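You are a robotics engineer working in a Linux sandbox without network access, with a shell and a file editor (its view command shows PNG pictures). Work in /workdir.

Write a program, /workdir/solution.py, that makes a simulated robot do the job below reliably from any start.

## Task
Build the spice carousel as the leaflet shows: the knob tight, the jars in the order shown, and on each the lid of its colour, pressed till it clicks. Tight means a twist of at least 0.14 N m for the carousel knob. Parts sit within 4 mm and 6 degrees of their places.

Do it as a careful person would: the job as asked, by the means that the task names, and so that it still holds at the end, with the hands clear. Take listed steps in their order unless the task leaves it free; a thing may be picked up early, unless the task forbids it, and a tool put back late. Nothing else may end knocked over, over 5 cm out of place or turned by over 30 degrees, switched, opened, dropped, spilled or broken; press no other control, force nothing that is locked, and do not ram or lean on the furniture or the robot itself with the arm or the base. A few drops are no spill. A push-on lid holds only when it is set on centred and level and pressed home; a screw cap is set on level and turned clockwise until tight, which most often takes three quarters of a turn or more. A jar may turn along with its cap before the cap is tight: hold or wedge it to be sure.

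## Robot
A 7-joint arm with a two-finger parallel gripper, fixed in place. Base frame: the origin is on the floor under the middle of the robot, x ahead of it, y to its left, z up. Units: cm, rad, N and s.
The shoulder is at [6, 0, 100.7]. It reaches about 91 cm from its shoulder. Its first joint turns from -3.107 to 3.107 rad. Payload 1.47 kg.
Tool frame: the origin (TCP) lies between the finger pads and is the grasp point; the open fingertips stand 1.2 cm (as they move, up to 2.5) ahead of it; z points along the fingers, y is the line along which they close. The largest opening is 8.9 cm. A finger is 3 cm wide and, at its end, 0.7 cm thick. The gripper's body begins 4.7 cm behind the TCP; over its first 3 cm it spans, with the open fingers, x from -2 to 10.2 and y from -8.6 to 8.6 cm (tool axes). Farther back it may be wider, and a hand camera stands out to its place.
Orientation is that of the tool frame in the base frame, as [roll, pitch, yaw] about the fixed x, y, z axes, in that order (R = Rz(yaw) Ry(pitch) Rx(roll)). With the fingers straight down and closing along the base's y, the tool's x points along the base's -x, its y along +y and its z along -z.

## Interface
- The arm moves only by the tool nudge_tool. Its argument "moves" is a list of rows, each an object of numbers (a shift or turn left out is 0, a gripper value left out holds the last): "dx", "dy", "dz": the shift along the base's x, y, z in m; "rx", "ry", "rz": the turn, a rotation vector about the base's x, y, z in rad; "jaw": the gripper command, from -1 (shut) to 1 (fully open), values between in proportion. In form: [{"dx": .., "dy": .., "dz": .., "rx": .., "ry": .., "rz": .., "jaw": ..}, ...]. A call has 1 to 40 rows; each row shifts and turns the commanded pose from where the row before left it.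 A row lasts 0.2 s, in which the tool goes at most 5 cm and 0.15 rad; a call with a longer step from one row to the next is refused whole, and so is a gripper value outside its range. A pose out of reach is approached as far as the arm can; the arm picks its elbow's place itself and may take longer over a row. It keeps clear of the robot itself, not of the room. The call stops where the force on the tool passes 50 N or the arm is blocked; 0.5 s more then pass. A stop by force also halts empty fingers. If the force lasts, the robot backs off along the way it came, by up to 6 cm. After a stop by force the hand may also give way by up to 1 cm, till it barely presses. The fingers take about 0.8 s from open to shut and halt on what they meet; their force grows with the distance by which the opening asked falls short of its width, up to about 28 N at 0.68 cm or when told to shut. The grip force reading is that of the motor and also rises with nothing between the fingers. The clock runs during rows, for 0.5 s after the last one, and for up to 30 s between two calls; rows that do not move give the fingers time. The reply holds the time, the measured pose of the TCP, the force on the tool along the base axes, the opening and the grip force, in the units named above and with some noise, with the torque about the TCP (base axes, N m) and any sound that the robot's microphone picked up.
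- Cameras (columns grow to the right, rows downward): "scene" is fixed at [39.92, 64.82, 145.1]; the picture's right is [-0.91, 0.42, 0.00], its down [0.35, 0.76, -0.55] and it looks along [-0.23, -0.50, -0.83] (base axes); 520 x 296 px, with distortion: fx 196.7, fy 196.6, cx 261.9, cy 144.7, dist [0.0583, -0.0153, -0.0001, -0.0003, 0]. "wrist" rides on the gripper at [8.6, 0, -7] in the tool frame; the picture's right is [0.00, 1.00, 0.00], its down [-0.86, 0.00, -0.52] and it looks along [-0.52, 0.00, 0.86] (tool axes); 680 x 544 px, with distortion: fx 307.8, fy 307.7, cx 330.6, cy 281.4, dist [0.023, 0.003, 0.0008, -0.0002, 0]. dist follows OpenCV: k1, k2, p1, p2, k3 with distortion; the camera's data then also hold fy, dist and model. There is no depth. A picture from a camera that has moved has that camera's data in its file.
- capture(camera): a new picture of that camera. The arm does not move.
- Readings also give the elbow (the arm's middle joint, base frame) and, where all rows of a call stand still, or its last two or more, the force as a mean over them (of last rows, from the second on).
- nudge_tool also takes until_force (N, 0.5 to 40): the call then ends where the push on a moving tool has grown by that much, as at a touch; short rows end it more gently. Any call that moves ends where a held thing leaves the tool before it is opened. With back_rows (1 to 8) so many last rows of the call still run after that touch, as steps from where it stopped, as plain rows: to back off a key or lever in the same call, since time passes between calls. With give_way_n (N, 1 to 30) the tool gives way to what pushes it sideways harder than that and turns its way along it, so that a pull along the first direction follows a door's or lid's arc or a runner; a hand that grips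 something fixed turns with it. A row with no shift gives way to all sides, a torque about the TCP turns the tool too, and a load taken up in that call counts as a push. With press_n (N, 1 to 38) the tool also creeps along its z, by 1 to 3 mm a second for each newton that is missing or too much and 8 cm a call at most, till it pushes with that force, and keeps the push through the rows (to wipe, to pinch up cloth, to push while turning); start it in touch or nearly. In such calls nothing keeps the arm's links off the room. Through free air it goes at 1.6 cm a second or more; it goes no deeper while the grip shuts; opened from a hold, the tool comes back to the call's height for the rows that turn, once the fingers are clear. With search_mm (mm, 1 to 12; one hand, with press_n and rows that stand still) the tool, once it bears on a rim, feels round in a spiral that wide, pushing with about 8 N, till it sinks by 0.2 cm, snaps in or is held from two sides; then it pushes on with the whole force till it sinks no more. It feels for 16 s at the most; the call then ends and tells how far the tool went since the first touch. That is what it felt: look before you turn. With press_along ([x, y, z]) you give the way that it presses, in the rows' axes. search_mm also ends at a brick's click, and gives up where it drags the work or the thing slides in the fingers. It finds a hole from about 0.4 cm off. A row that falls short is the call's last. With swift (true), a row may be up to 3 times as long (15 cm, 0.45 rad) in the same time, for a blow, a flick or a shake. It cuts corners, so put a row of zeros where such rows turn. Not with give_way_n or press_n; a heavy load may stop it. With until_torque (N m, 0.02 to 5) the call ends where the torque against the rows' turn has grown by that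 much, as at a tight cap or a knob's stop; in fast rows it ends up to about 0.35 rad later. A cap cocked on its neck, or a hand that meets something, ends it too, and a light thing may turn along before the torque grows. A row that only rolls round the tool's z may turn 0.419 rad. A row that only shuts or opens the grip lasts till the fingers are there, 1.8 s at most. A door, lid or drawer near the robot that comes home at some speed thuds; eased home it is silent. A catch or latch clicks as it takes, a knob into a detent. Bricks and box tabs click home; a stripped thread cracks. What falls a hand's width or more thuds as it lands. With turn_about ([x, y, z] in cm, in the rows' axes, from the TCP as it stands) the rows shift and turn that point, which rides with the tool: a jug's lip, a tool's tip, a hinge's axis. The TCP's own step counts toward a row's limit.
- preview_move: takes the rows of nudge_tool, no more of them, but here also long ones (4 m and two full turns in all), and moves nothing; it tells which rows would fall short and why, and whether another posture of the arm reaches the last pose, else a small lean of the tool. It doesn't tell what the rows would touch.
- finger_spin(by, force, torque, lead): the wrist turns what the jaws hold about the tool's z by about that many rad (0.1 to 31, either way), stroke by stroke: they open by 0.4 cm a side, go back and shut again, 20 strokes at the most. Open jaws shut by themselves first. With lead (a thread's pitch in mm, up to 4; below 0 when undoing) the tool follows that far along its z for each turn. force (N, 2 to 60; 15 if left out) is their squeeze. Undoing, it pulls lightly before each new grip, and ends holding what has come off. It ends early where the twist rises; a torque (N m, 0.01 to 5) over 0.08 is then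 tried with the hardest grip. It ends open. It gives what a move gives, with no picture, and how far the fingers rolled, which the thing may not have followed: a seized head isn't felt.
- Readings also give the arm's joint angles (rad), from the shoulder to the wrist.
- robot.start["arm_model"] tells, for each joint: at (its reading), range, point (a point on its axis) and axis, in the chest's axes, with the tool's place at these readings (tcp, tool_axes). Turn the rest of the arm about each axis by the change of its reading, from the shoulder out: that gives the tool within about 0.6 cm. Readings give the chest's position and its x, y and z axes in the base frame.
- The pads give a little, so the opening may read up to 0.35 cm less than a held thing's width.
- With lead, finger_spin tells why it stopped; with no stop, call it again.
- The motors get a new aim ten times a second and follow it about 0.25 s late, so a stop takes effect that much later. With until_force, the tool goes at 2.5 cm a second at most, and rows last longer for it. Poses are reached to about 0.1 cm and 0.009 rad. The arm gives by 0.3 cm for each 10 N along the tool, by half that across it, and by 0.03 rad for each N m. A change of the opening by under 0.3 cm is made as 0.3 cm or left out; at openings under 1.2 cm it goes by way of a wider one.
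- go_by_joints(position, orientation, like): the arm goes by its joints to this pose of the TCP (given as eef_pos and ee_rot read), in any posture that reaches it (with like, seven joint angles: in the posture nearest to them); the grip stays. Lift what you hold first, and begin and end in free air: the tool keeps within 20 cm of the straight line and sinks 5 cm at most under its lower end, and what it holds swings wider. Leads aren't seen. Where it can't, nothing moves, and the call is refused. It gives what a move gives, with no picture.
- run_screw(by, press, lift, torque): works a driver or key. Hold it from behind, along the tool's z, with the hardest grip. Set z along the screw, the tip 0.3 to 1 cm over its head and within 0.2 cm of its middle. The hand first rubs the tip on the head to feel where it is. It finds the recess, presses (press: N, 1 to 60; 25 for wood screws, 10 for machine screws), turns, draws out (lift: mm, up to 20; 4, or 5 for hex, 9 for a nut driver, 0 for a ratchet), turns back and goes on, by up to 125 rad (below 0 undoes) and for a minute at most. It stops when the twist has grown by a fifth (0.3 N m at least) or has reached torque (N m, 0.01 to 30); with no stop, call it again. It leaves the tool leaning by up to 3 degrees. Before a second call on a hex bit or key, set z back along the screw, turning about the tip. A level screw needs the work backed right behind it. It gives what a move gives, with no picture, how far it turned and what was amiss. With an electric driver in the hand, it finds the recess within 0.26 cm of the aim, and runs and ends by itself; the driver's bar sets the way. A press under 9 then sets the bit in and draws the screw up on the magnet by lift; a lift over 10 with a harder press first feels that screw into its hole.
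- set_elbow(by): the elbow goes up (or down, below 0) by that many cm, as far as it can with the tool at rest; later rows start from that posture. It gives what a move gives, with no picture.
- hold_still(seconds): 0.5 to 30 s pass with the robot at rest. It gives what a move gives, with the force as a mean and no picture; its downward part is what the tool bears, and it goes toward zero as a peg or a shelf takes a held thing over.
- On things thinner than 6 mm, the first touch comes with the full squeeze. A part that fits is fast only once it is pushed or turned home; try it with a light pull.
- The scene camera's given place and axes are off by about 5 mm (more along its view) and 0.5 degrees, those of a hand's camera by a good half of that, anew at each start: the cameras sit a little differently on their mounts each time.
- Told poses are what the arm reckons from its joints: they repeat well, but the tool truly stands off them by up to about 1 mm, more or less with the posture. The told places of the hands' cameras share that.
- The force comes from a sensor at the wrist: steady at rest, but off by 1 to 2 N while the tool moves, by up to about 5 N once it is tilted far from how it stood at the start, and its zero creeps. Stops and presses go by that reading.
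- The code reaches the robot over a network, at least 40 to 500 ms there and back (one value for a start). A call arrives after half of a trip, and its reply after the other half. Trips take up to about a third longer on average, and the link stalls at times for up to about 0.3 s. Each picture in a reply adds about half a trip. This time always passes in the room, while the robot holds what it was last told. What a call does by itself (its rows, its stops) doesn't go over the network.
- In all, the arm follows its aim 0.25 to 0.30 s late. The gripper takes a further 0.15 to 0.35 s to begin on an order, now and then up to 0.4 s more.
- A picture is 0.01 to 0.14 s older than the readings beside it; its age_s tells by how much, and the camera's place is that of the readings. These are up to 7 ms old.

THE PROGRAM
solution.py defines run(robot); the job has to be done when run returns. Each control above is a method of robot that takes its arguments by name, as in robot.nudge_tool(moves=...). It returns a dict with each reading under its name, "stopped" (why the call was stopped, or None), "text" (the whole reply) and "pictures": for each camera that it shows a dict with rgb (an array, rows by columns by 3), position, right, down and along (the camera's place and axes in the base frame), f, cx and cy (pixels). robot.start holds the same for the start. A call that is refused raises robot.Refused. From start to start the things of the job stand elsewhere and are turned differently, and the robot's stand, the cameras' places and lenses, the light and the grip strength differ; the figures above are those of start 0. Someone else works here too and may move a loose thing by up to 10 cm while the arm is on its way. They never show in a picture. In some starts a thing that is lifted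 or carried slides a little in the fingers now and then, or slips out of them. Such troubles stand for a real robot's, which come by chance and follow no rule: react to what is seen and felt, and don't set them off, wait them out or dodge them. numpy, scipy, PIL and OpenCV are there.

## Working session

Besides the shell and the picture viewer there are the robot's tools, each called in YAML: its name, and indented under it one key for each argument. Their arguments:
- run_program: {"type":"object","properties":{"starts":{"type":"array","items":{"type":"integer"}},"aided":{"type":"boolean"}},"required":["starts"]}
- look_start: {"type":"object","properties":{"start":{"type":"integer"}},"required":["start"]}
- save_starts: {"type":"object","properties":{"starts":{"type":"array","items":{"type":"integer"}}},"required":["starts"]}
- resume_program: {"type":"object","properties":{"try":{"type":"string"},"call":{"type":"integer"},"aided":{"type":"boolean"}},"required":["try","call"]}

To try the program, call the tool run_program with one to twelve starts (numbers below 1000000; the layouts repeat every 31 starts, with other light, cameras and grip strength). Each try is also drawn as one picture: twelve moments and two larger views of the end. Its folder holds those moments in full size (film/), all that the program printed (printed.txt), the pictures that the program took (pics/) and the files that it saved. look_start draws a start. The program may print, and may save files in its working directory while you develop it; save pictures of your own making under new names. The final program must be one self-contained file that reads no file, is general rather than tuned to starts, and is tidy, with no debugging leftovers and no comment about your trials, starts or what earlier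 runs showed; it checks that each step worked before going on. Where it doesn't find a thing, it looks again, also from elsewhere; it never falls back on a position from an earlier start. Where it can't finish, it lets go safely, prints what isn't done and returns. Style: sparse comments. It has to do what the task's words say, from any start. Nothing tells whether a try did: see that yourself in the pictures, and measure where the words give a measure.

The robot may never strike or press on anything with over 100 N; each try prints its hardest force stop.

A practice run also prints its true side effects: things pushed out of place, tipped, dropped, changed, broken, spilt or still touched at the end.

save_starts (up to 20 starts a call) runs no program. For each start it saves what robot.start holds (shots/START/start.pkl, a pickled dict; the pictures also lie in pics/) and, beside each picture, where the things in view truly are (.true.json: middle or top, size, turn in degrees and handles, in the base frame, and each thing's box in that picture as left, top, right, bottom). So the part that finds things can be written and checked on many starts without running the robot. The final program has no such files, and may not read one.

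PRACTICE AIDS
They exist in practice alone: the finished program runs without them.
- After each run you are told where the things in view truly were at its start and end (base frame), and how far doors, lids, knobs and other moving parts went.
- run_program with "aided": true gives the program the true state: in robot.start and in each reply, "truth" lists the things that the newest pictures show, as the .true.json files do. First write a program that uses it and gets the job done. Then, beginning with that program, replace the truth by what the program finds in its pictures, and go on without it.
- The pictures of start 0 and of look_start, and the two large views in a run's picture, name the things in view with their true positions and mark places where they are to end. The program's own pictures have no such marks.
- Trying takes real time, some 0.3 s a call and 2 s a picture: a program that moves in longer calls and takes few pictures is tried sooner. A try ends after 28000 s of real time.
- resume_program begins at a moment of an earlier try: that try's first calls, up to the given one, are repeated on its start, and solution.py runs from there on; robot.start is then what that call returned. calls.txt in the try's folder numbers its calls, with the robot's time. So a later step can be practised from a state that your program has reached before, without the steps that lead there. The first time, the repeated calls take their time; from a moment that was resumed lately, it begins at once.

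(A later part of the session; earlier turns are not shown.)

View /workdir/tmp/m.png

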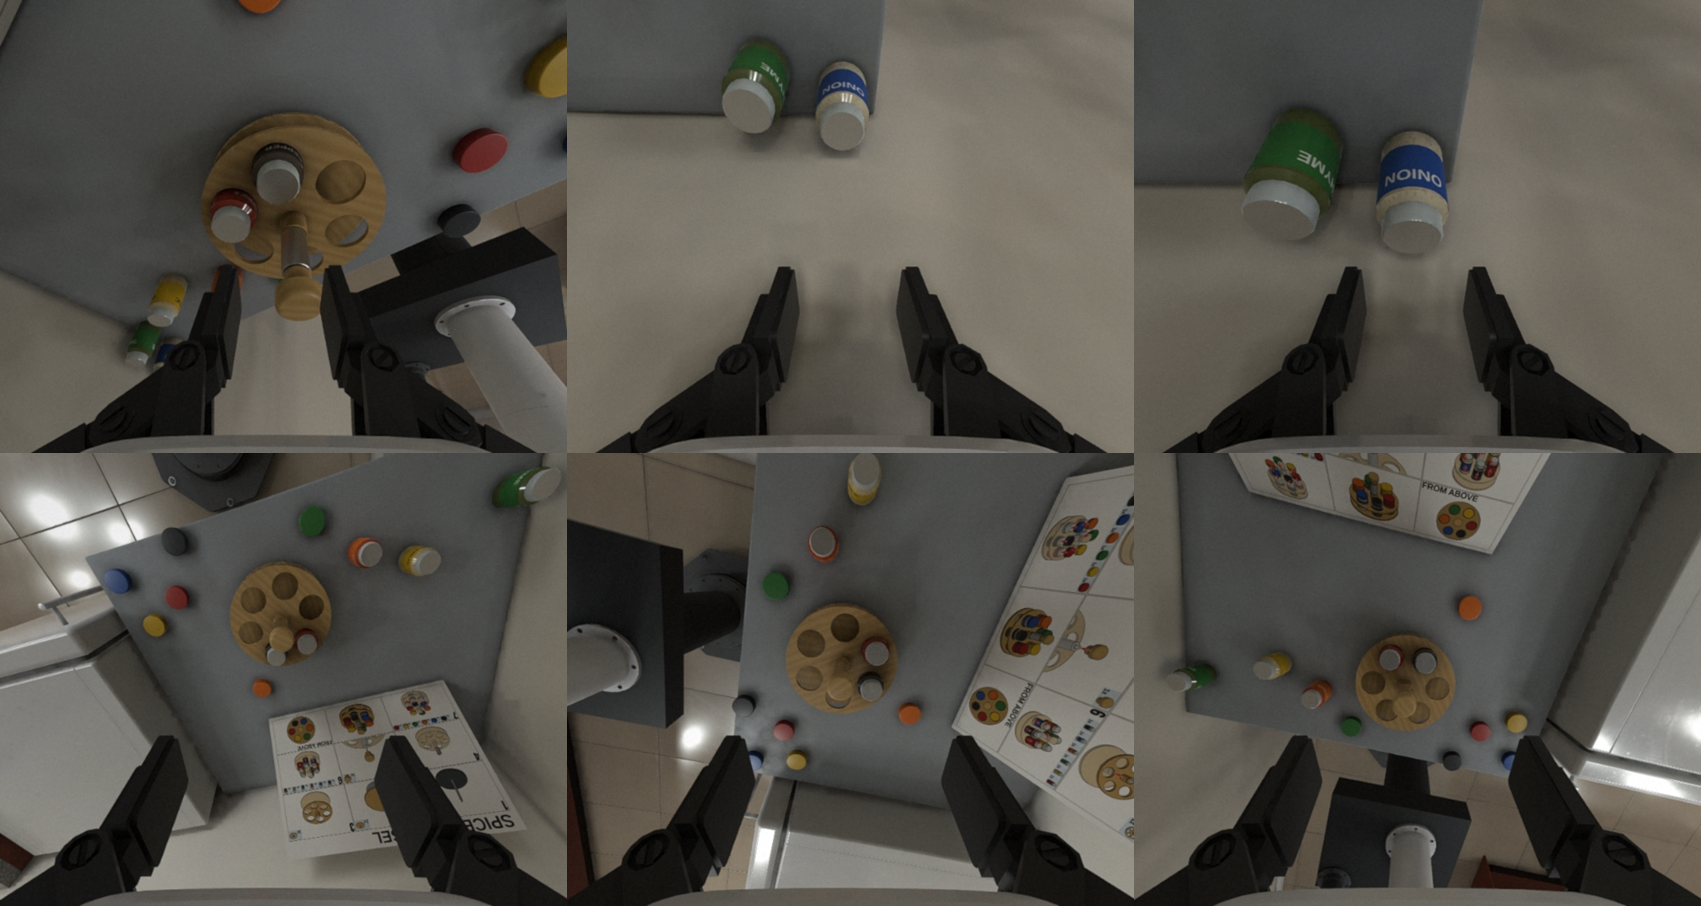

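View /workdir/runs/041_start180/film.png

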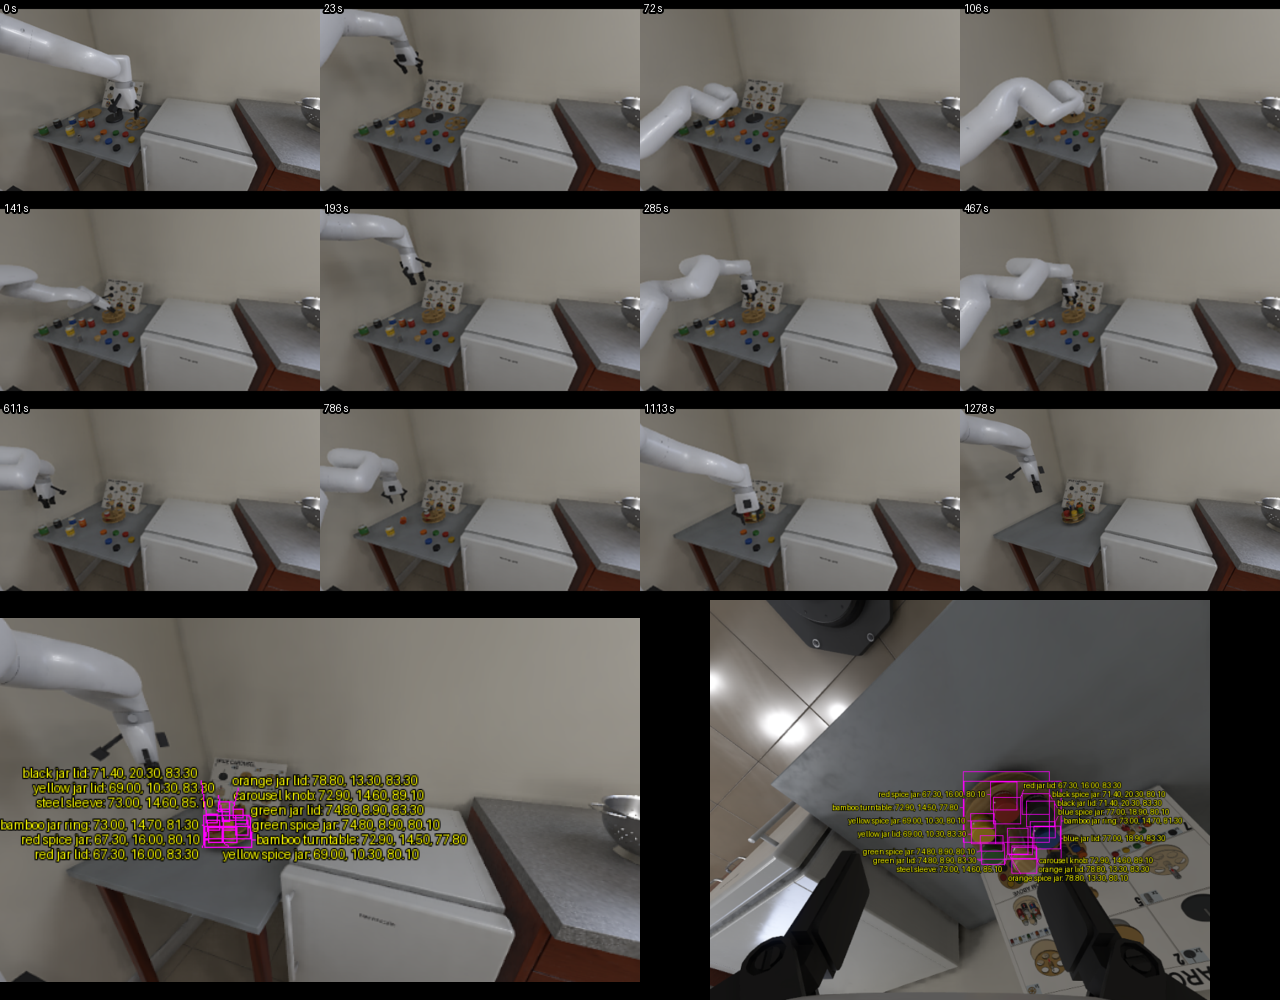

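```bash
cd /workdir && awk '{printf "%s:%s:%s ", $1,$2,substr($4,1,1)}' runs/041_start180/calls.txt; echo; cat runs/041_start180/printed.txt; sed -n 1520,1777p solution.py
```

```text
1:3.1:n 2:10.9:n 3:11.0:c 4:11.2:c 5:12.3:n 6:14.9:n 7:15.0:c 8:15.2:c 9:16.8:n 10:16.9:c 11:19.7:n 12:19.8:c 13:23.3:n 14:23.4:c 15:27.0:n 16:27.1:c 17:42.5:n 18:42.6:c 19:48.4:n 20:50.0:n 21:51.0:n 22:52.9:n 23:54.5:n 24:54.6:c 25:59.8:n 26:59.9:c 27:65.7:n 28:65.8:c 29:68.5:n 30:70.5:n 31:71.5:n 32:75.6:n 33:78.3:n 34:78.4:c 35:81.2:n 36:81.3:c 37:84.0:n 38:86.2:n 39:95.6:n 40:95.7:c 41:106.3:n 42:107.5:n 43:109.0:n 44:109.1:c 45:111.7:s 46:115.7:n 47:115.8:c 48:121.3:n 49:121.3:c 50:123.8:n 51:125.8:n 52:126.7:n 53:129.5:n 54:131.4:n 55:131.5:c 56:133.5:n 57:133.6:c 58:135.4:n 59:140.6:n 60:141.8:n 61:143.1:n 62:143.2:c 63:146.1:s 64:148.4:n 65:148.5:c 66:153.4:n 67:153.5:c 68:154.9:n 69:160.9:n 70:161.0:c 71:163.8:n 72:163.9:c 73:165.4:s 74:168.8:n 75:168.9:c 76:172.5:n 77:172.6:c 78:192.8:s 79:197.8:n 80:197.9:c 81:202.3:n 82:202.4:c 83:205.1:n 84:206.3:n 85:207.2:n 86:210.7:n 87:210.8:c 88:212.4:n 89:216.5:n 90:217.7:n 91:218.8:n 92:218.9:c 93:220.6:s 94:223.5:n 95:227.1:g 96:228.9:n 97:229.0:c 98:234.6:n 99:234.7:c 100:236.4:n 101:241.9:n 102:242.0:c 103:244.7:n 104:244.8:c 105:248.4:n 106:248.5:c 107:252.3:n 108:252.4:c 109:268.9:n 110:269.0:c 111:274.1:n 112:274.2:c 113:276.5:n 114:278.0:n 115:278.8:n 116:282.9:n 117:283.0:c 118:285.4:n 119:287.1:n 120:292.6:n 121:335.9:f 122:336.8:n 123:388.6:f 124:389.5:n 125:441.6:f 126:442.5:n 127:467.0:f 128:468.1:n 129:469.0:n 130:469.1:c 131:485.1:n 132:485.2:c 133:489.9:n 134:490.0:c 135:491.4:n 136:496.9:n 137:496.9:c 138:499.8:n 139:499.9:c 140:503.5:n 141:503.6:c 142:507.1:n 143:507.2:c 144:537.1:n 145:537.2:c 146:541.5:n 147:541.6:c 148:543.7:n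 149:545.7:n 150:546.5:n 151:549.2:n 152:549.3:c 153:551.6:n 154:554.9:n 155:556.0:n 156:557.2:n 157:557.3:c 158:561.2:n 159:561.3:c 160:566.0:n 161:566.1:c 162:567.5:n 163:575.5:n 164:575.6:c 165:578.4:n 166:578.5:c 167:582.0:n 168:582.1:c 169:585.7:n 170:585.8:c 171:611.1:n 172:611.2:c 173:615.5:n 174:615.6:c 175:617.6:n 176:619.1:n 177:620.1:n 178:626.4:n 179:626.5:c 180:629.0:n 181:632.3:n 182:633.6:n 183:635.2:n 184:635.3:c 185:638.5:n 186:638.6:c 187:643.1:n 188:643.2:c 189:646.0:n 190:646.1:c 191:649.6:n 192:649.7:c 193:653.3:n 194:653.4:c 195:672.5:n 196:672.6:c 197:676.8:n 198:676.9:c 199:679.0:n 200:681.0:n 201:682.0:n 202:685.5:n 203:685.6:c 204:688.0:n 205:691.2:n 206:692.5:n 207:693.9:n 208:694.0:c 209:697.8:n 210:697.9:c 211:702.5:n 212:702.6:c 213:704.7:n 214:706.7:n 215:707.7:n 216:709.2:n 217:715.5:n 218:715.6:c 219:718.3:n 220:718.4:c 221:722.0:n 222:722.1:c 223:725.7:n 224:725.8:c 225:741.6:n 226:741.7:c 227:745.6:n 228:745.8:c 229:749.2:n 230:749.3:c 231:752.7:n 232:752.8:c 233:785.6:n 234:785.7:c 235:791.1:n 236:791.3:c 237:794.2:n 238:796.2:n 239:797.2:n 240:801.0:n 241:801.1:c 242:803.1:n 243:807.6:n 244:809.1:n 245:810.9:n 246:812.6:n 247:812.6:c 248:818.3:n 249:818.4:c 250:821.6:n 251:823.4:n 252:824.4:n 253:829.4:n 254:829.5:c 255:831.4:n 256:836.1:n 257:837.3:n 258:839.0:n 259:842.8:n 260:842.9:c 261:847.5:n 262:847.6:c 263:849.0:n 264:854.4:n 265:854.5:c 266:857.3:n 267:857.4:c 268:860.9:n 269:861.0:c 270:864.7:n 271:864.8:c 272:882.1:n 273:882.2:c 274:886.4:n 275:886.5:c 276:888.5:n 277:890.4:n 278:891.4:n 279:892.8:n 280:897.7:n 281:897.8:c 282:900.5:n 283:900.6:c 284:904.2:n 285:904.3:c 286:907.8:n 287:907.9:c 288:927.8:n 289:927.9:c 290:932.1:n 291:932.2:c 292:934.2:n 293:936.2:n 294:937.1:n 295:940.3:n 296:940.4:c 297:943.0:n 298:946.1:n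 299:947.9:n 300:950.0:n 301:950.1:c 302:955.6:n 303:955.7:c 304:963.7:n 305:963.8:c 306:966.5:n 307:966.6:c 308:970.2:n 309:970.3:c 310:974.0:n 311:974.1:c 312:989.4:n 313:989.5:c 314:993.8:n 315:993.9:c 316:995.9:n 317:997.4:n 318:998.2:n 319:1003.1:n 320:1003.2:c 321:1005.8:n 322:1008.9:n 323:1010.5:n 324:1011.8:n 325:1011.8:c 326:1017.0:n 327:1017.1:c 328:1021.8:n 329:1021.9:c 330:1023.4:n 331:1028.2:n 332:1028.3:c 333:1031.1:n 334:1031.2:c 335:1034.7:n 336:1034.8:c 337:1038.5:n 338:1038.6:c 339:1056.5:n 340:1056.6:c 341:1060.9:n 342:1061.0:c 343:1063.1:n 344:1065.1:n 345:1066.1:n 346:1069.5:n 347:1069.6:c 348:1072.6:n 349:1075.9:n 350:1078.0:n 351:1079.4:n 352:1079.5:c 353:1083.6:n 354:1083.7:c 355:1090.7:n 356:1090.8:c 357:1092.9:n 358:1094.9:n 359:1095.8:n 360:1098.8:n 361:1098.9:c 362:1100.9:n 363:1102.9:n 364:1104.4:n 365:1106.7:n 366:1108.1:n 367:1108.9:n 368:1109.0:c 369:1113.1:n 370:1113.2:c 371:1120.0:n 372:1120.1:c 373:1122.2:n 374:1124.2:n 375:1125.1:n 376:1129.0:n 377:1129.0:c 378:1131.1:n 379:1133.2:n 380:1134.6:n 381:1137.1:n 382:1138.5:n 383:1139.3:n 384:1139.5:c 385:1143.7:n 386:1143.8:c 387:1150.6:n 388:1150.7:c 389:1152.9:n 390:1154.7:n 391:1155.5:n 392:1159.2:n 393:1159.3:c 394:1161.4:n 395:1163.5:n 396:1164.9:n 397:1167.1:n 398:1168.4:n 399:1169.4:n 400:1170.2:n 401:1170.3:c 402:1174.7:n 403:1174.8:c 404:1181.5:n 405:1181.6:c 406:1183.7:n 407:1185.8:n 408:1186.6:n 409:1189.7:n 410:1189.8:c 411:1192.5:n 412:1194.6:n 413:1196.1:n 414:1199.0:n 415:1200.3:n 416:1201.3:n 417:1201.4:c 418:1206.1:n 419:1206.2:c 420:1213.1:n 421:1213.2:c 422:1215.3:n 423:1217.3:n 424:1218.1:n 425:1221.2:n 426:1221.2:c 427:1223.3:n 428:1225.4:n 429:1226.9:n 430:1228.5:n 431:1229.9:n 432:1230.8:n 433:1230.9:c 434:1235.2:n 435:1235.3:c 436:1242.1:n 437:1242.2:c 438:1244.3:n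 439:1246.3:n 440:1247.2:n 441:1250.7:n 442:1250.8:c 443:1253.0:n 444:1255.1:n 445:1256.5:n 446:1258.6:n 447:1259.9:n 448:1260.7:n 449:1260.8:c 450:1266.5:n 451:1266.6:c 452:1270.5:n 453:1270.6:c 454:1274.0:n 455:1274.1:c 456:1277.5:n 457:1277.6:c 
        arm.move(goal + offset, until_force=25)
        arm.set_opening(4)
        scene.built['base'] = base.at(np.r_[(arm.position - offset)[:2], TABLE])
        self.rise()
        scene.find_carousel([self.look()], 3)
        if apart(scene.built['base'].foot, SHOULDER) > MAX_BASE_DISTANCE:
            raise Trouble('the base did not come near enough')

    def slide_disc(self, disc):
        """Draws a disc whose hub is out of reach nearer, with the shut fingers pressed on its top."""
        arm, scene = self.arm, self.scene
        goal = scene.nearer(disc, min(apart(disc.foot, SHOULDER) - 3, MAX_HUB_DISTANCE))
        self.clear_place(disc, goal, 9.6)
        spot = 7.5 * flat(direction(goal - disc.foot)) + disc.profile[1, 1] * UP
        offset, heading, tilt = self.hand_for_drawing(
            disc, goal, lambda way, lean: spot - attitude(way, lean) @ [-1.5, 0, fingertip(0)], 0)
        self.travel(self.cruise(disc.foot + offset), heading, tilt, OPEN)
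        disc = scene.confirm(self.look(), disc.name)
        arm.follow([(disc.foot + offset + 3 * UP, heading, tilt)], 0, until_force=6)
        arm.move(disc.foot + offset - UP, until_force=3)
        arm.resync()
        way = np.linspace(arm.position, arm.position + goal - disc.foot, 16)
        arm.follow([(point, heading, tilt) for point in way], press_n=6, press_along=[0, 0, -1])
        self.survey(disc.name)

    # Building

    def over_seat(self, heading, height):
        """The pose that holds the part upright over its seat with its foot this high above the table."""
        tilt = self.upright_tilt()
        foot = np.r_[self.scene.seat(self.held)[:2], TABLE + height]
        return foot - attitude(heading, tilt) @ self.held.foot, heading, tilt

    def hover(self, heading):
        """Carries the held part over its seat and measures both."""
        position, _, tilt = self.over_seat(heading, 0)
        self.travel(self.cruise(position), heading, tilt)
        if self.held.radius > 5:
            self.look_past_disc()
        self.check_hold()
        view = self.look()
        self.measure_held(view)
        if self.held.radius < 5:
            self.scene.find_carousel([view], extra=[self.in_hand()])
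        if self.held.kind == 'knob' and (abs(self.upright_tilt()) > 0.06 or abs(self.held.middle[0]) > 0.35):
            raise Trouble('the knob sits askew in the fingers')
        if abs(self.upright_tilt() - self.rest_tilt) > 0.15:
            raise Trouble(f'the {self.held.name} has turned in the fingers')

    def look_past_disc(self):
        """Checks from the side that the carousel, which a held disc hides from above, has not been moved."""
        arm, scene = self.arm, self.scene
        above, known, swings = arm.aim[0], scene.built, steps(1.4, 0.2)
        shifts = 20 * flat(arm.heading + swings)
        costs = hand_costs(above + shifts, np.full(len(shifts), arm.heading), arm.tilt, 0, OPEN, scene.table, [])
        rim = self.in_hand().foot + self.held.radius * flat(HEADINGS)
        costs[scene.table.clearance(rim + shifts[:, None]).min(1) < 2] = np.inf
        best = (costs + swings ** 2).argmin()
        if costs[best] < np.inf:
            arm.move(above + shifts[best])
            self.check_hold()
            scene.find_carousel([self.look()], extra=[self.in_hand()])
            if apart(scene.built['base'].foot, known['base'].foot) < 0.4:
                scene.built = known
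            arm.move(above)

    def descend(self, heading):
        """Lowers the held part over its seat until it bears on something."""
        arm, entry, rest = self.arm, ENTRIES[self.held.kind], RESTS[self.held.kind]
        height = max(self.in_hand().foot[2] - TABLE, entry + 2)
        arm.follow([self.over_seat(heading, height), self.over_seat(heading, entry + 1.6)])
        self.check_hold()
        arm.resync()
        arm.follow([self.over_seat(heading, entry + 0.8), self.over_seat(heading, rest - 0.4)], until_force=4)
        if not arm.stopped and arm.move(arm.aim[0] - 0.5 * UP, until_force=3) and arm.reply['ft_force'][2] < 3:
            self.check_hold()
            raise Trouble(f'there is nothing under the {self.held.name}')

    def lower(self, heading):
        """Brings the held part down to its seat, feeling for the way in or aiming anew if it catches."""
        name, kind, seat = self.held.name, self.held.kind, self.scene.seat(self.held)
        for attempt in range(10):
            low = TABLE + RESTS[kind] + {'knob': 0.25 if attempt else 0.15, 'lid': 0.35}.get(kind, 0.35 + 0.1 * attempt)
            foot = self.in_hand().foot
            if attempt == 0 or (foot[2] > TABLE + ENTRIES[kind] - 0.3 and apart(foot, seat) > 0.25):
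                self.descend(heading)
            else:
                self.arm.press(7, search_mm=4)
                if self.holding() and self.in_hand().foot[2] > low:
                    self.measure_held(self.look())
            self.check_hold()
            if apart(self.in_hand().foot, seat) > 1:
                break
            if self.in_hand().foot[2] < low:
                return
        raise Trouble(f'the {name} does not go down to its seat')

    def snap_on(self, name):
        """Presses the lid in the fingers until it clicks."""
        for force in (26, 34):
            self.arm.press(force, rows=4)
            if 'snap' in self.arm.heard or 'click' in self.arm.heard:
                return self.fastened.add(name)
        raise Trouble(f'the {name} did not click')

    def screw_on(self):
        """Turns the knob between the fingers down the stud until it is tight."""
        arm, knob = self.arm, self.scene.built['knob']
        for _ in range(10):
            rolled, stiff = arm.spin(by=12, force=15, torque=KNOB_TORQUE, lead=KNOB_LEAD)
            self.knob_turn += rolled
            if arm.width < 1:
                raise Trouble('the knob is not on the stud')
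            if stiff and self.knob_turn > KNOB_LEAST_TURN:
                self.fastened.add('knob')
                self.rise()
                return arm.follow([(arm.aim[0], arm.heading + arm.joints[6] / 2, 0.0)])
            if stiff:
                arm.spin(by=-self.knob_turn - 2, force=15, lead=-KNOB_LEAD)
                self.knob_turn = 0.0
            left = max(RESTS['knob'] - SEATS['knob'] - 0.1 * KNOB_LEAD * self.knob_turn / (2 * np.pi), 0)
            arm.follow([(grip_position(knob, arm.heading, 0.0) + left * UP, arm.heading, 0.0)])
        raise Trouble('the knob does not get tight')

    def put_in(self, name, attempt):
        """Takes a loose part, turning it up first if it has fallen over, and sets it on its seat."""
        scene = self.scene
        for moves in range(6):
            if name not in scene.loose:
                raise Trouble(f'the {name} was not found')
            part = scene.loose[name]
            limit = np.inf if moves or attempt > 1 else 1.5
            plan = part.upright and scene.plan(part, lambda shape: 0.1 * attempt * self.random.random(shape), limit)
            if plan:
                break
            self.move_aside(name)
        else:
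            raise Trouble(f'there is no way to put the {name} in its place')
        tilt, first, second = plan
        self.pick(name, tilt, first)
        self.hover(second)
        self.arm.heard = ''
        self.lower(second)
        seat = scene.seat(part)
        if part.kind == 'lid':
            self.snap_on(name)
        if part.kind == 'knob':
            self.held, self.knob_turn = None, 0.0
            scene.built[name] = Part('knob', seat)
            return self.screw_on()
        scene.built[name] = part.at(seat, turn(UP, direction(self.let_go(NARROW).axes[:, 0])))
        self.rise()

    def fasten(self, name):
        """Goes back to a knob or a lid that sits in its place but is not fast yet."""
        arm, scene = self.arm, self.scene
        part = scene.built[name]
        tilts = np.zeros(1) if part.kind == 'knob' else TILTS
        costs = np.array([scene.costs(part, tilt) + 1.5 * tilt ** 2 for tilt in tilts])
        if costs.min() == np.inf:
            raise Trouble(f'there is no way to grip the {name}')
        row, column = np.unravel_index(costs.argmin(), costs.shape)
        heading, tilt = HEADINGS[column], tilts[row]
        self.travel(self.cruise(grip_position(part, heading, tilt)), heading, tilt, grip_width(part) + NARROW)
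        scene.find_carousel([self.look()])
        position = grip_position(scene.built[name], heading, tilt) + (RESTS[part.kind] - SEATS[part.kind]) * UP
        if not arm.move(position, until_force=6):
            scene.bumps.append((part, heading))
            raise Trouble(f'the hand met something on its way to the {name}')
        if part.kind == 'knob':
            return self.screw_on()
        arm.set_opening(0)
        arm.heard = ''
        try:
            self.snap_on(name)
        finally:
            arm.set_opening(grip_width(part) + NARROW)
            self.rise()

    def step(self, name, attempt):
        scene = self.scene
        kind = scene.needed[name].kind
        if name not in scene.built:
            if kind == 'turntable':
                self.make_room()
            elif attempt < 3:
                for other in list(scene.loose):
                    if other != name and scene.shut_in(scene.loose[other]):
                        self.move_aside(other)
            if kind == 'jar' and not any(part.colour for part in scene.built.values()):
                scene.choose_holes()
            self.put_in(name, attempt)
        elif kind in ('knob', 'lid') and name not in self.fastened:
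            self.fasten(name)
        else:
            return
        view = self.look()
        scene.find_carousel([view])
        if not scene.find_seated([view], name):
            raise Trouble(f'the {name} does not show in its place')

    def free_hand(self):
        """Sets down what is held, on a free spot or else just as it was picked up."""
        if self.holding():
            self.rise()
            plan = self.scene.plan_aside(self.held, self.rest_tilt, self.source, self.taken)
            if not plan:
                heading, self.rest_tilt = self.source_grip
                plan = self.source.middle, heading
            self.set_down(*plan)
        self.held = None
        self.rise()

    def build(self):
        self.get_bearings()
        for name in self.scene.needed:
            for attempt in range(ATTEMPTS):
                try:
                    if attempt:
                        self.free_hand()
                        self.survey(name)
                    self.step(name, attempt)
                    break
                except Trouble as trouble:
                    if attempt == ATTEMPTS - 1:
                        raise
            self.done.add(name)
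            self.scene.table.slack, self.taken = 0.0, []
        self.inspect()

    def inspect(self):
        """Takes the hand well clear and checks that every part is still in its place."""
        scene = self.scene
        views = self.overlook(scene.table.origin, SURVEYS[1])
        scene.find_carousel(views, 12)
        for name, part in scene.built.items():
            if part.kind in ('ring', 'knob', 'lid') and not scene.find_seated(views, name):
                self.done.discard(name)
                raise Trouble(f'the {name} does not show in its place')

    def give_up(self, reason):
        with contextlib.suppress(Trouble):
            self.free_hand()
        with contextlib.suppress(Trouble):
            if self.holding():
                self.arm.move(np.r_[self.arm.position[:2], TABLE], until_force=3)
                self.let_go(WIDE)
                self.rise()
        left = [name for name in self.scene.needed if name not in self.done] if self.scene else ['everything']
        print(f'Stopped because {reason}. Not done: {", ".join(left)}.')


def run(robot):
    job = Job(robot)
    try:
        job.build()
    except Trouble as trouble:
        job.give_up(trouble)
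```

```bash
cd /workdir && cat tmp/t45.py | head -30; python - <<'E'
import os,re
fs=sorted(f for f in os.listdir('runs/041_start180/pics') if f.endswith('png'))
calls=[l.split() for l in open('runs/041_start180/calls.txt')]
caps=[int(c[0]) for c in calls if c[3]=='capture']
fs=[f for f in fs if not f.startswith('000')]
print(len(caps),len(fs))
print({c:f[:3] for c,f in zip(caps,fs)})
E
grep -n "def confirm" -A32 solution.py
```

```text
exec(open('tmp/h.py').read())
import json
R='runs/039_start173/pics/'
def vw(f,mount=np.zeros(6)):
    c=json.load(open(f.replace('.png','.json'))); c['rgb']=cv2.imread(f)[...,::-1].copy()
    ax=np.array([c['right'],c['down'],c['along']])
    camtool=np.array([[0,1,0],[-0.856,0,-0.517],[-0.517,0,0.856]])
    axes=ax.T@camtool; pos=np.array(c['position'])-axes@[8.6,0,-7]
    return View(c,mount,(pos,axes,8.89))
files=sorted(glob.glob(R+'*_wrist.png'))
ref=[v for v in load('036_start142').values() if v['table']][0]; table=mktable(ref)
if __name__=='__main__':
    sel=[f for f in files if 171<=int(os.path.basename(f)[:3])<=200]
    ims=[]
    for f in sel:
        v=vw(f); p=np.array([1,58.5,76.]); 
        if v.shows(p[None])[0]:
            im=show(v,[],1.5 if norm(v.eye-p)>35 else 1,(p,150)); cv2.putText(im,os.path.basename(f)[:3],(5,20),0,0.6,(0,255,255)); ims.append(im)
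    tile(ims,4)
    print(table.left,table.right,table.front,table.back,direction(table.axes[:,0]),table.local(np.array([-0.9,57.3,76.1])))
149 149
{3: '004', 4: '005', 7: '008', 8: '009', 10: '011', 12: '013', 14: '016', 16: '018', 18: '021', 24: '029', 26: '032', 28: '035', 34: '043', 36: '045', 40: '051', 44: '056', 47: '060', 49: '062', 55: '070', 57: '072', 62: '078', 65: '082', 67: '084', 70: '088', 72: '090', 75: '093', 77: '096', 80: '100', 82: '102', 87: '108', 92: '114', 97: '120', 99: '122', 102: '126', 104: '128', 106: '130', 108: '132', 110: '135', 112: '137', 117: '142', 130: '160', 132: '162', 134: '164', 137: '168', 139: '170', 141: '172', 143: '174', 145: '177', 147: '179', 152: '184', 157: '189', 159: '191', 161: '194', 164: '197', 166: '199', 168: '201', 170: '203', 172: '206', 174: '208', 179: '213', 184: '218', 186: '220', 188: '222', 190: '225', 192: '227', 194: '229', 196: '231', 198: '233', 203: '239', 208: '244', 210: '246', 212: '248', 218: '254', 220: '257', 222: '259', 224: '261', 226: '263', 228: '265', 230: '267', 232: '269', 234: '272', 236: '274', 241: '279', 247: '285', 249: '287', 254: '293', 260: '299', 262: '301', 265: '304', 267: '306', 269: '308', 271: '310', 273: '313', 275: '315', 281: '321', 283: '323', 285: '325', 287: '327', 289: '329', 291: '332', 296: '337', 301: '342', 303: '344', 305: '346', 307: '348', 309: '350', 311: '352', 313: '355', 315: '357', 320: '362', 325: '367', 327: '369', 329: '371', 332: '374', 334: '376', 336: '378', 338: '380', 340: '383', 342: '385', 347: '390', 352: '395', 354: '397', 356: '399', 361: '404', 368: '411', 370: '414', 372: '416', 377: '421', 384: '428', 386: '430', 388: '432', 393: '437', 401: '445', 403: '448', 405: '450', 410: '455', 417: '462', 419: '464', 421: '466', 426: '471', 433: '478',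 435: '480', 437: '483', 442: '488', 449: '495', 451: '497', 453: '499', 455: '501', 457: '503'}
1088:    def confirm(self, view, name):
1089-        """Measures a loose part anew from close by."""
1090-        part, score, count = find_near([view], self.loose[name], self.parts())
1091-        strict = part.upright and not any(part.like(old) for old in self.refuted)
1092-        if score < (0.37 if strict or self.mismatch([view], part) > 0.5 else 0.22) or count < 12:
1093-            self.refuted.append(self.loose.pop(name))
1094-            raise Trouble(f'the {name} is not where it was')
1095-        if wrong_way_round([view], part, self.parts()):
1096-            self.loose[name] = part.flipped()
1097-            raise Trouble(f'the {name} lies the other way round')
1098-        self.loose[name] = part
1099-        return part
1100-
1101-    def neighbours_stayed(self, view, part):
1102-        for other in self.loose.values():
1103-            if other.name != part.name and apart(other.middle, part.middle) < other.extent + 18:
1104-                if len(view.edges(other, self.parts())[0]) > 0.6 * len(other.outline(view.eye)[0]):
1105-                    if find_near([view], other, self.parts(), 0.4)[1] < 0.17:
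1106-                        return False
1107-        return True
1108-
1109-    def find_seated(self, views, name):
1110-        """The named part if it shows in its place in the carousel, fastened or not."""
1111-        part = self.built.get(name, self.needed[name])
1112-        seat = self.seat(part)
1113-        part, score, count = find_near(views, part.at(seat), self.parts(), 0.25)
1114-        off = apart(part.foot, seat)
1115-        likely = part.kind in ('jar', 'sleeve') or score > 0.6 * self.mismatch(views, part) + 0.3 * off
1116-        return part if likely and score > 0.22 and count > 20 and off < 0.4 else None
1117-
1118-    def spare(self, part):
1119-        return NARROW if part.upright and part.foot[2] > TABLE + 0.5 else WIDE
1120-
```

```bash
cd /workdir && python - <<'E'
from PIL import Image, ImageDraw
pairs=[('082','084'),('120','122'),('162','164'),('191','194'),('220','222'),('299','301'),('344','346'),('369','371')]
W,H=425,340
im=Image.new('RGB',(4*W,4*H))
k=0
for p in pairs:
    for f in p:
        t=Image.open(f'runs/041_start180/pics/{f}_wrist.png').resize((W,H)); ImageDraw.Draw(t).text((4,4),f,fill=(255,255,0))
        im.paste(t,((k%4)*W,(k//4)*H)); k+=1
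im.save('tmp/m.png')
E
```

```text
(no output)
```

View /workdir/tmp/m.png

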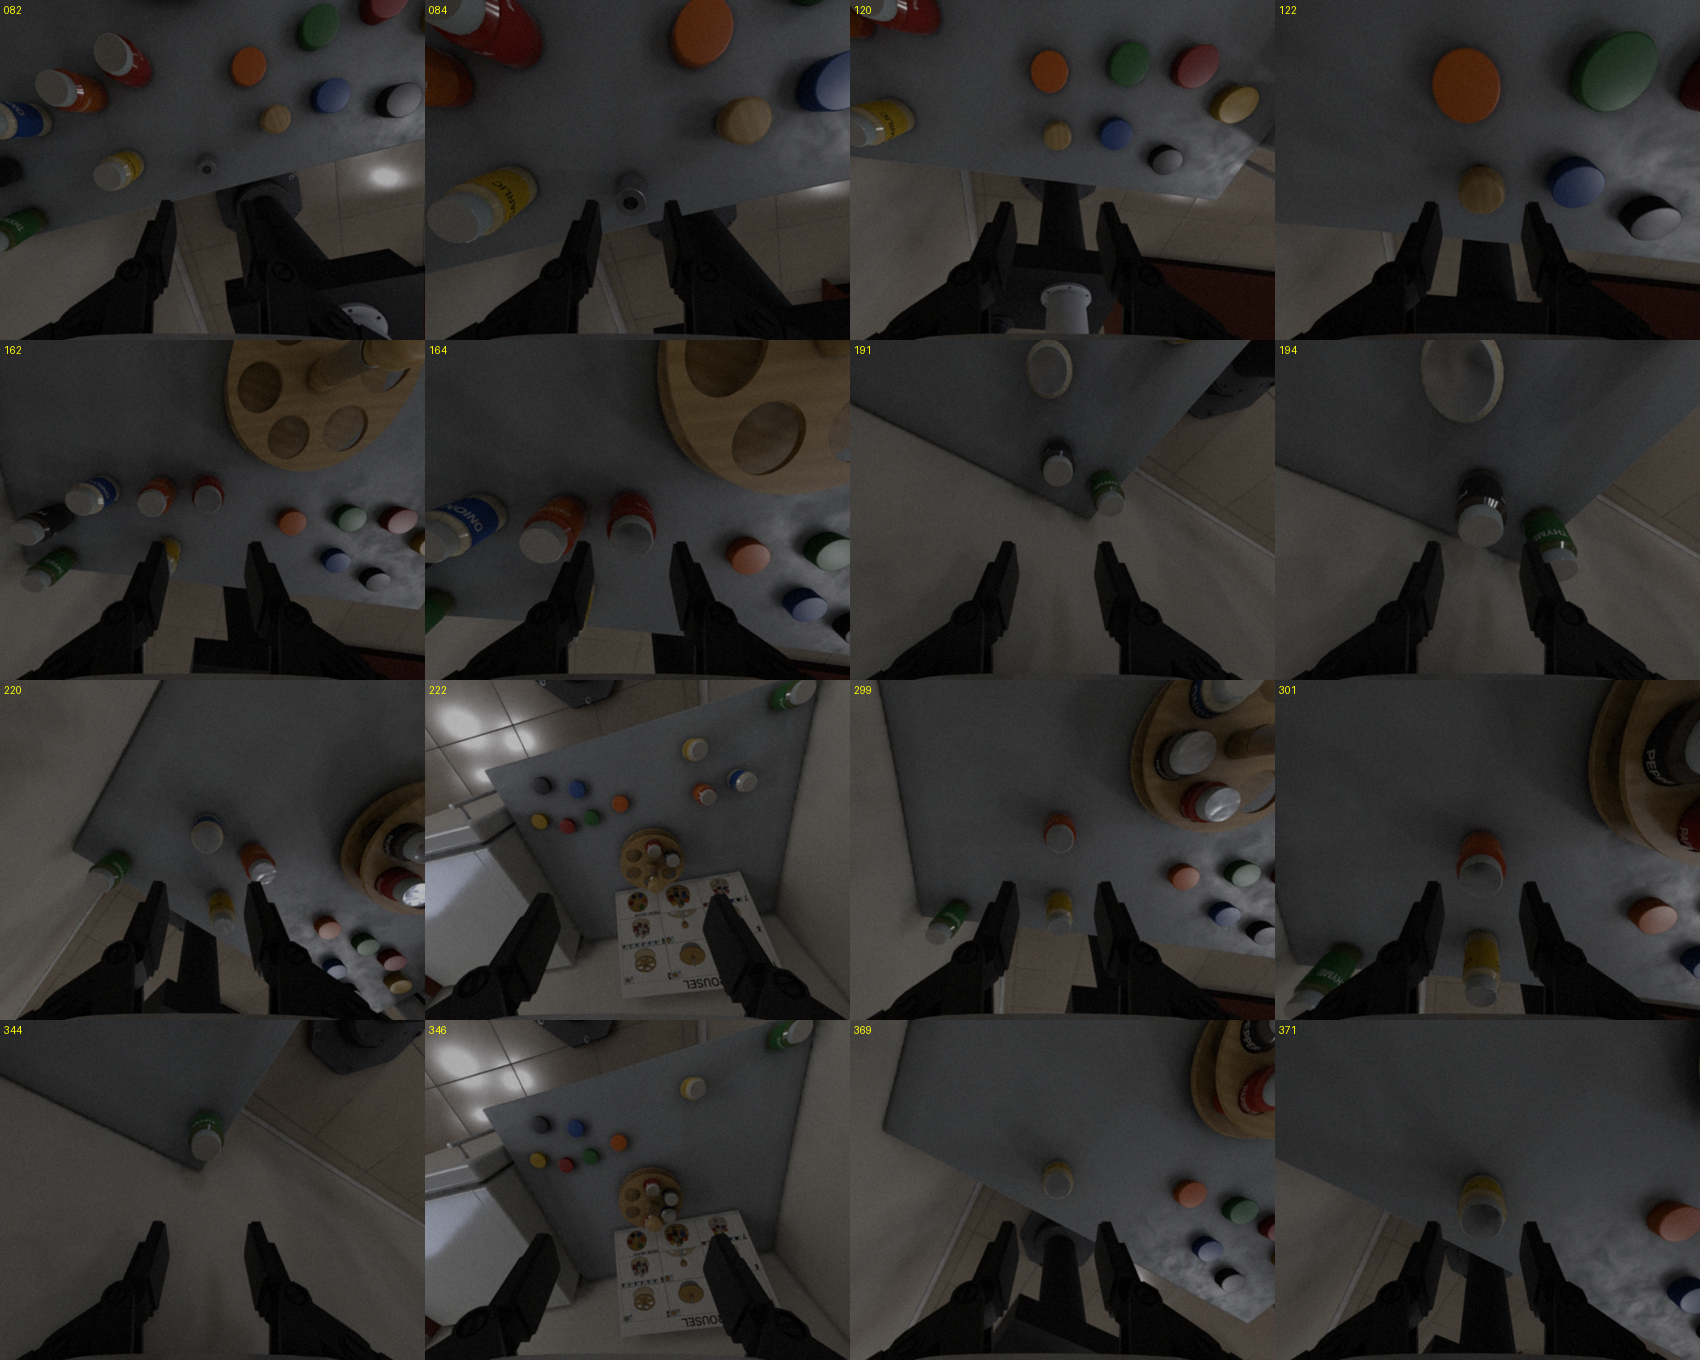

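```bash
cd /workdir && cat src/b_see.py; cat tmp/h.py
```

```text
def edge_field(image, softness):
    """Per pixel, the doubled direction of its edge as a vector, of length near 1 on the crest of a sharp edge."""
    sharp = cv2.GaussianBlur(image, (0, 0), 0.8) - 0.7 * cv2.GaussianBlur(image, (0, 0), 4)
    gx, gy = (cv2.Sobel(sharp, cv2.CV_32F, *order, scale=0.125) for order in ((1, 0), (0, 1)))
    power = (gx * gx + gy * gy).sum(2)
    scale = 0.5 * power + 0.5 * cv2.dilate(power, np.ones((5, 5))) + softness ** 2
    return np.dstack([(gx * gx - gy * gy).sum(2) / scale, 2 * (gx * gy).sum(2) / scale])


def sample(image, pixels):
    spots = pixels.astype(np.float32).reshape(-1, 2)
    padded = np.vstack([spots, np.zeros((-len(spots) % 1024, 2), np.float32)]).reshape(-1, 1024, 2)
    if not len(padded):
        return np.zeros(pixels.shape[:-1] + image.shape[2:], np.float32)
    values = cv2.remap(image, padded, None, cv2.INTER_LINEAR)
    return values.reshape(-1, *image.shape[2:])[:len(spots)].reshape(pixels.shape[:-1] + image.shape[2:])


class View:
    """One picture, with the means to compare parts against it."""

    def __init__(self, picture, mount=np.zeros(6), hand=None):
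        rgb = picture['rgb'].astype(np.float32)
        self.image = rgb / np.median(rgb)
        self.smooth = cv2.GaussianBlur(self.image, (0, 0), 0.7)
        grain = np.median(norm(np.diff(self.smooth, axis=0)))
        self.softness = max(0.012, 1.5 * grain)
        self.field = edge_field(self.image, self.softness)
        self.focal = np.array([picture['f'], picture.get('fy', picture['f'])])
        self.centre = np.array([picture['cx'], picture['cy']])
        self.distortion = picture.get('dist', np.zeros(5))
        left, _, right = np.linalg.svd([picture['right'], picture['down'], picture['along']])
        self.told = np.array(picture['position'], float), left @ right
        self.remount(mount)
        self.grey = None
        self.clear = np.zeros(rgb.shape[:2], np.float32)
        self.clear[4:-4, 4:-4] = 1
        if hand is not None:
            position, axes, width = hand
            for box in hand_boxes(width):
                corners = self.project(position + grid(*box) @ axes.T).clip(-3000, 3000)
                hull = cv2.convexHull(corners.astype(np.int32))
                cv2.fillConvexPoly(self.clear, hull, 0)
                cv2.polylines(self.clear, [hull], True, 0, 8)

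    def remount(self, mount):
        """Applies a correction of the camera's seat: a shift and a turn in its own axes."""
        position, axes = self.told
        self.eye = position + mount[:3] @ axes
        self.axes = Rotation.from_rotvec(mount[3:]).as_matrix() @ axes

    def project(self, points):
        seen = (points - self.eye) @ self.axes.T
        depth = np.maximum(seen[..., 2], 0.3)
        x, y = seen[..., 0] / depth, seen[..., 1] / depth
        k1, k2, p1, p2, k3 = self.distortion
        r = np.minimum(x * x + y * y, 3)
        gain = 1 + r * (k1 + r * (k2 + r * k3))
        bent = [x * gain + 2 * p1 * x * y + p2 * (r + 2 * x * x), y * gain + p1 * (r + 2 * y * y) + 2 * p2 * x * y]
        return np.stack(bent, -1) * self.focal + self.centre

    def shows(self, points, others=()):
        shown = (sample(self.clear, self.project(points)) > 0.9) & ((points - self.eye) @ self.axes[2] > 1)
        for other in others:
            shown &= ~other.hides(points, self.eye)
        return shown

    def across(self, points, directions):
        """Pixels of edge points, and the unit normals of the edge there."""
        pixels = self.project(points)
        along = self.project(points + 0.05 * directions) - pixels
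        return pixels, along[..., ::-1] * [1, -1] / np.maximum(norm(along), 1e-9)[..., None]

    def agreement(self, points, directions):
        pixels, normal = self.across(points, directions)
        field = sample(self.field, pixels)
        nx, ny = normal[..., 0], normal[..., 1]
        return field[..., 0] * (nx * nx - ny * ny) + field[..., 1] * 2 * nx * ny

    def edges(self, part, others=()):
        """The visible share of the part's outline, in the part's frame."""
        points, directions = part.outline(self.eye)
        others = [part] + [other for other in others if other.name != part.name]
        shown = self.shows(part.foot + points @ part.axes.T, others)
        return points[shown], directions[shown]

    def nearest_edges(self, points, directions, reach):
        pixels, normal = self.across(points, directions)
        offsets = steps(reach + 1.5, 0.5)
        line = pixels[:, None] + offsets[:, None] * normal[:, None]
        aside = (normal[:, ::-1] * [1, -1])[:, None]
        values = sum(sample(self.smooth, line + shift * aside) for shift in (-1.2, 0, 1.2)) / 3
        slope, offsets = norm(values[:, 4:] - values[:, :-4]) / 2, offsets[2:-2]
        inner = slope[:, 1:-1]
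        peaks = (inner >= slope[:, :-2]) & (inner > slope[:, 2:]) & (inner > self.softness)
        merit = peaks * np.sqrt(inner) * np.exp(-0.5 * (offsets[1:-1] / reach) ** 2)
        rows, best = np.arange(len(slope)), merit.argmax(1) + 1
        low, mid, high = (slope[rows, best + k] for k in (-1, 0, 1))
        offset = offsets[best] + 0.25 * (high - low) / np.maximum(2 * mid - low - high, 1e-6)
        return peaks.any(1), pixels + offset[:, None] * normal, normal

    def on_plane(self, points):
        """The picture laid on a grid of points: colours, edge field and where it is valid."""
        pixels = self.project(points)
        image = sample(self.image, pixels)
        valid = cv2.erode(sample(self.clear, pixels) * ((points - self.eye) @ self.axes[2] > 1), np.ones((5, 5)))
        valid = valid.astype(np.float32)
        return image, edge_field(image, self.softness) * valid[..., None], valid


def match(views, part, others=()):
    """How well the part's outline lies on edges (1 at best), and how many of its points are in view."""
    scores = []
    for view in views:
        points, directions = view.edges(part, others)
        scores.append(view.agreement(part.foot + points @ part.axes.T, directions @ part.axes.T))
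    scores = np.concatenate(scores)
    return scores.sum() / max(len(scores), 1), len(scores)


def best_pose(views, part, feet, axes, others=()):
    """Of many poses near the part's own, the index of the one whose outline fits best."""
    total = np.zeros(len(feet))
    for view in views:
        points, directions = view.edges(part, others)
        points, directions = (rows[::1 + len(rows) // 150] @ np.swapaxes(axes, -1, -2) for rows in (points, directions))
        total += view.agreement(feet[:, None] + points, directions).sum(-1)
    return total.argmax()


def fit(views, build, spread, others=(), reaches=(4, 2.5, 1.5), start=None):
    """Finds the numbers x, of about the given spread, at which the outlines of the parts build(x) lie on edges."""
    spread = np.asarray(spread, float)
    x = np.zeros(len(spread)) if start is None else np.array(start, float)
    for reach in reaches:
        parts, found = build(x), []
        for view in views:
            outlines = [view.edges(part, list(others) + parts) for part in parts]
            owner = np.repeat(np.arange(len(parts)), [len(points) for points, _ in outlines])
            points = np.vstack([points for points, _ in outlines])
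            placed = np.vstack([part.foot + p @ part.axes.T for part, (p, _) in zip(parts, outlines)])
            directions = np.vstack([d @ part.axes.T for part, (_, d) in zip(parts, outlines)])
            good, pixels, normals = view.nearest_edges(placed, directions, reach)
            found.append((view, owner[good], points[good], pixels[good], normals[good]))

        def misses(y):
            posed = build(y)
            feet, axes = np.array([p.foot for p in posed]), np.array([p.axes for p in posed])
            return np.concatenate([
                ((view.project(feet[own] + np.einsum('nij,nj->ni', axes[own], points)) - pixels) * normals).sum(1)
                for view, own, points, pixels, normals in found])

        miss = misses(x)
        slopes = np.stack([(misses(x + 0.01 * nudge) - miss) / 0.01 for nudge in np.diag(spread)], 1)
        step = np.zeros(len(x))
        for _ in range(8):
            weighted = slopes.T / (1 + ((miss + slopes @ step) / (0.3 * reach)) ** 2)
            step = -np.linalg.solve(weighted @ slopes + np.eye(len(x)), weighted @ miss + x / spread)
        x = x + step * spread
    build(x)
    return x


def plane_grid(middle, half, step, first=(1, 0, 0), second=(0, 1, 0)):
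    along = steps(half, step)
    return middle + along[None, :, None] * np.array(first) + along[:, None, None] * np.array(second)


def circle_map(views, plane, circles):
    """For each point of the grid, how clearly the views show these circles (radius, height) about it."""
    step = norm(plane[0, 1] - plane[0, 0])
    total = weight = 0
    for height in {height for _, height in circles}:
        laid = [view.on_plane(plane + height * UP) for view in views]
        field, valid = sum(layer[1] for layer in laid), sum(layer[2] for layer in laid)
        for radius in [radius for radius, level in circles if level == height]:
            x, y = np.meshgrid(*[steps(radius + 3 * step, step)] * 2)
            band = np.exp(-0.5 * ((np.hypot(x, y) - radius) / (0.7 * step)) ** 2)
            band, angle = band / band.sum(), 2 * np.arctan2(y, x)
            for channel, wave in enumerate((np.cos(angle), np.sin(angle))):
                total = total + cv2.filter2D(field[..., channel], -1, band * wave, borderType=cv2.BORDER_CONSTANT)
            weight = weight + cv2.filter2D(valid, -1, band, borderType=cv2.BORDER_CONSTANT)
    return total / (weight + 0.4 * len(circles))


def peaks(scores, plane, count, spacing):
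    scores, found = scores.copy(), []
    for _ in range(count):
        index = np.unravel_index(scores.argmax(), scores.shape)
        found.append(plane[index])
        scores[norm(plane - plane[index]) < spacing] = -1
    return found
import pickle,sys,time,glob,os
exec(''.join(open(f).read() for f in sorted(glob.glob('/workdir/src/[a-e]_*.py'))))
def log(*a): print(*a)
def logstock(*a): pass
np.set_printoptions(precision=2, suppress=True, linewidth=200)
def load(run):
    V=pickle.load(open(f'runs/{run}/views.pkl','rb'))
    files=[f for f in sorted(glob.glob(f'runs/{run}/pics/*_wrist.png')) if not os.path.basename(f).startswith('000')]
    for v,f in zip(V,files[-len(V):]): v['file']=f
    return {v['n']:v for v in V}
def mkview(v):
    pic=dict(v['cam'],rgb=cv2.imread(v['file'])[...,::-1].copy())
    return View(pic,v['mount'],v['hand'])
def mktable(v):
    t=Table.__new__(Table); t.slack=0.0; t.__dict__.update(v['table']); return t
def mkparts(v): return [Part(*p) for p in v['parts']]
def show(v,parts,z=1,crop=None):
    im=(np.clip(v.image*0.45,0,1)**0.8*255).astype(np.uint8)[...,::-1].copy()
    im=cv2.resize(im,None,fx=z,fy=z,interpolation=cv2.INTER_CUBIC)
    for p in parts:
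        pts,_=v.edges(p,parts)
        for u in v.project(p.foot+pts@p.axes.T): cv2.circle(im,tuple(np.round(((u+0.5)*z-0.5)*8).astype(int)),5,(0,255,0),-1,cv2.LINE_AA,3)
    if crop is not None:
        c=(v.project(np.array(crop[0],float))*z).astype(int); h=crop[1]
        im=cv2.getRectSubPix(im,(2*h,2*h),(float(c[0]),float(c[1])))
    return im
def tile(ims,n,path='tmp/m.png'):
    ims=ims+[np.zeros_like(ims[0])]*(-len(ims)%n)
    cv2.imwrite(path,np.vstack([np.hstack(ims[i:i+n]) for i in range(0,len(ims),n)]))
```

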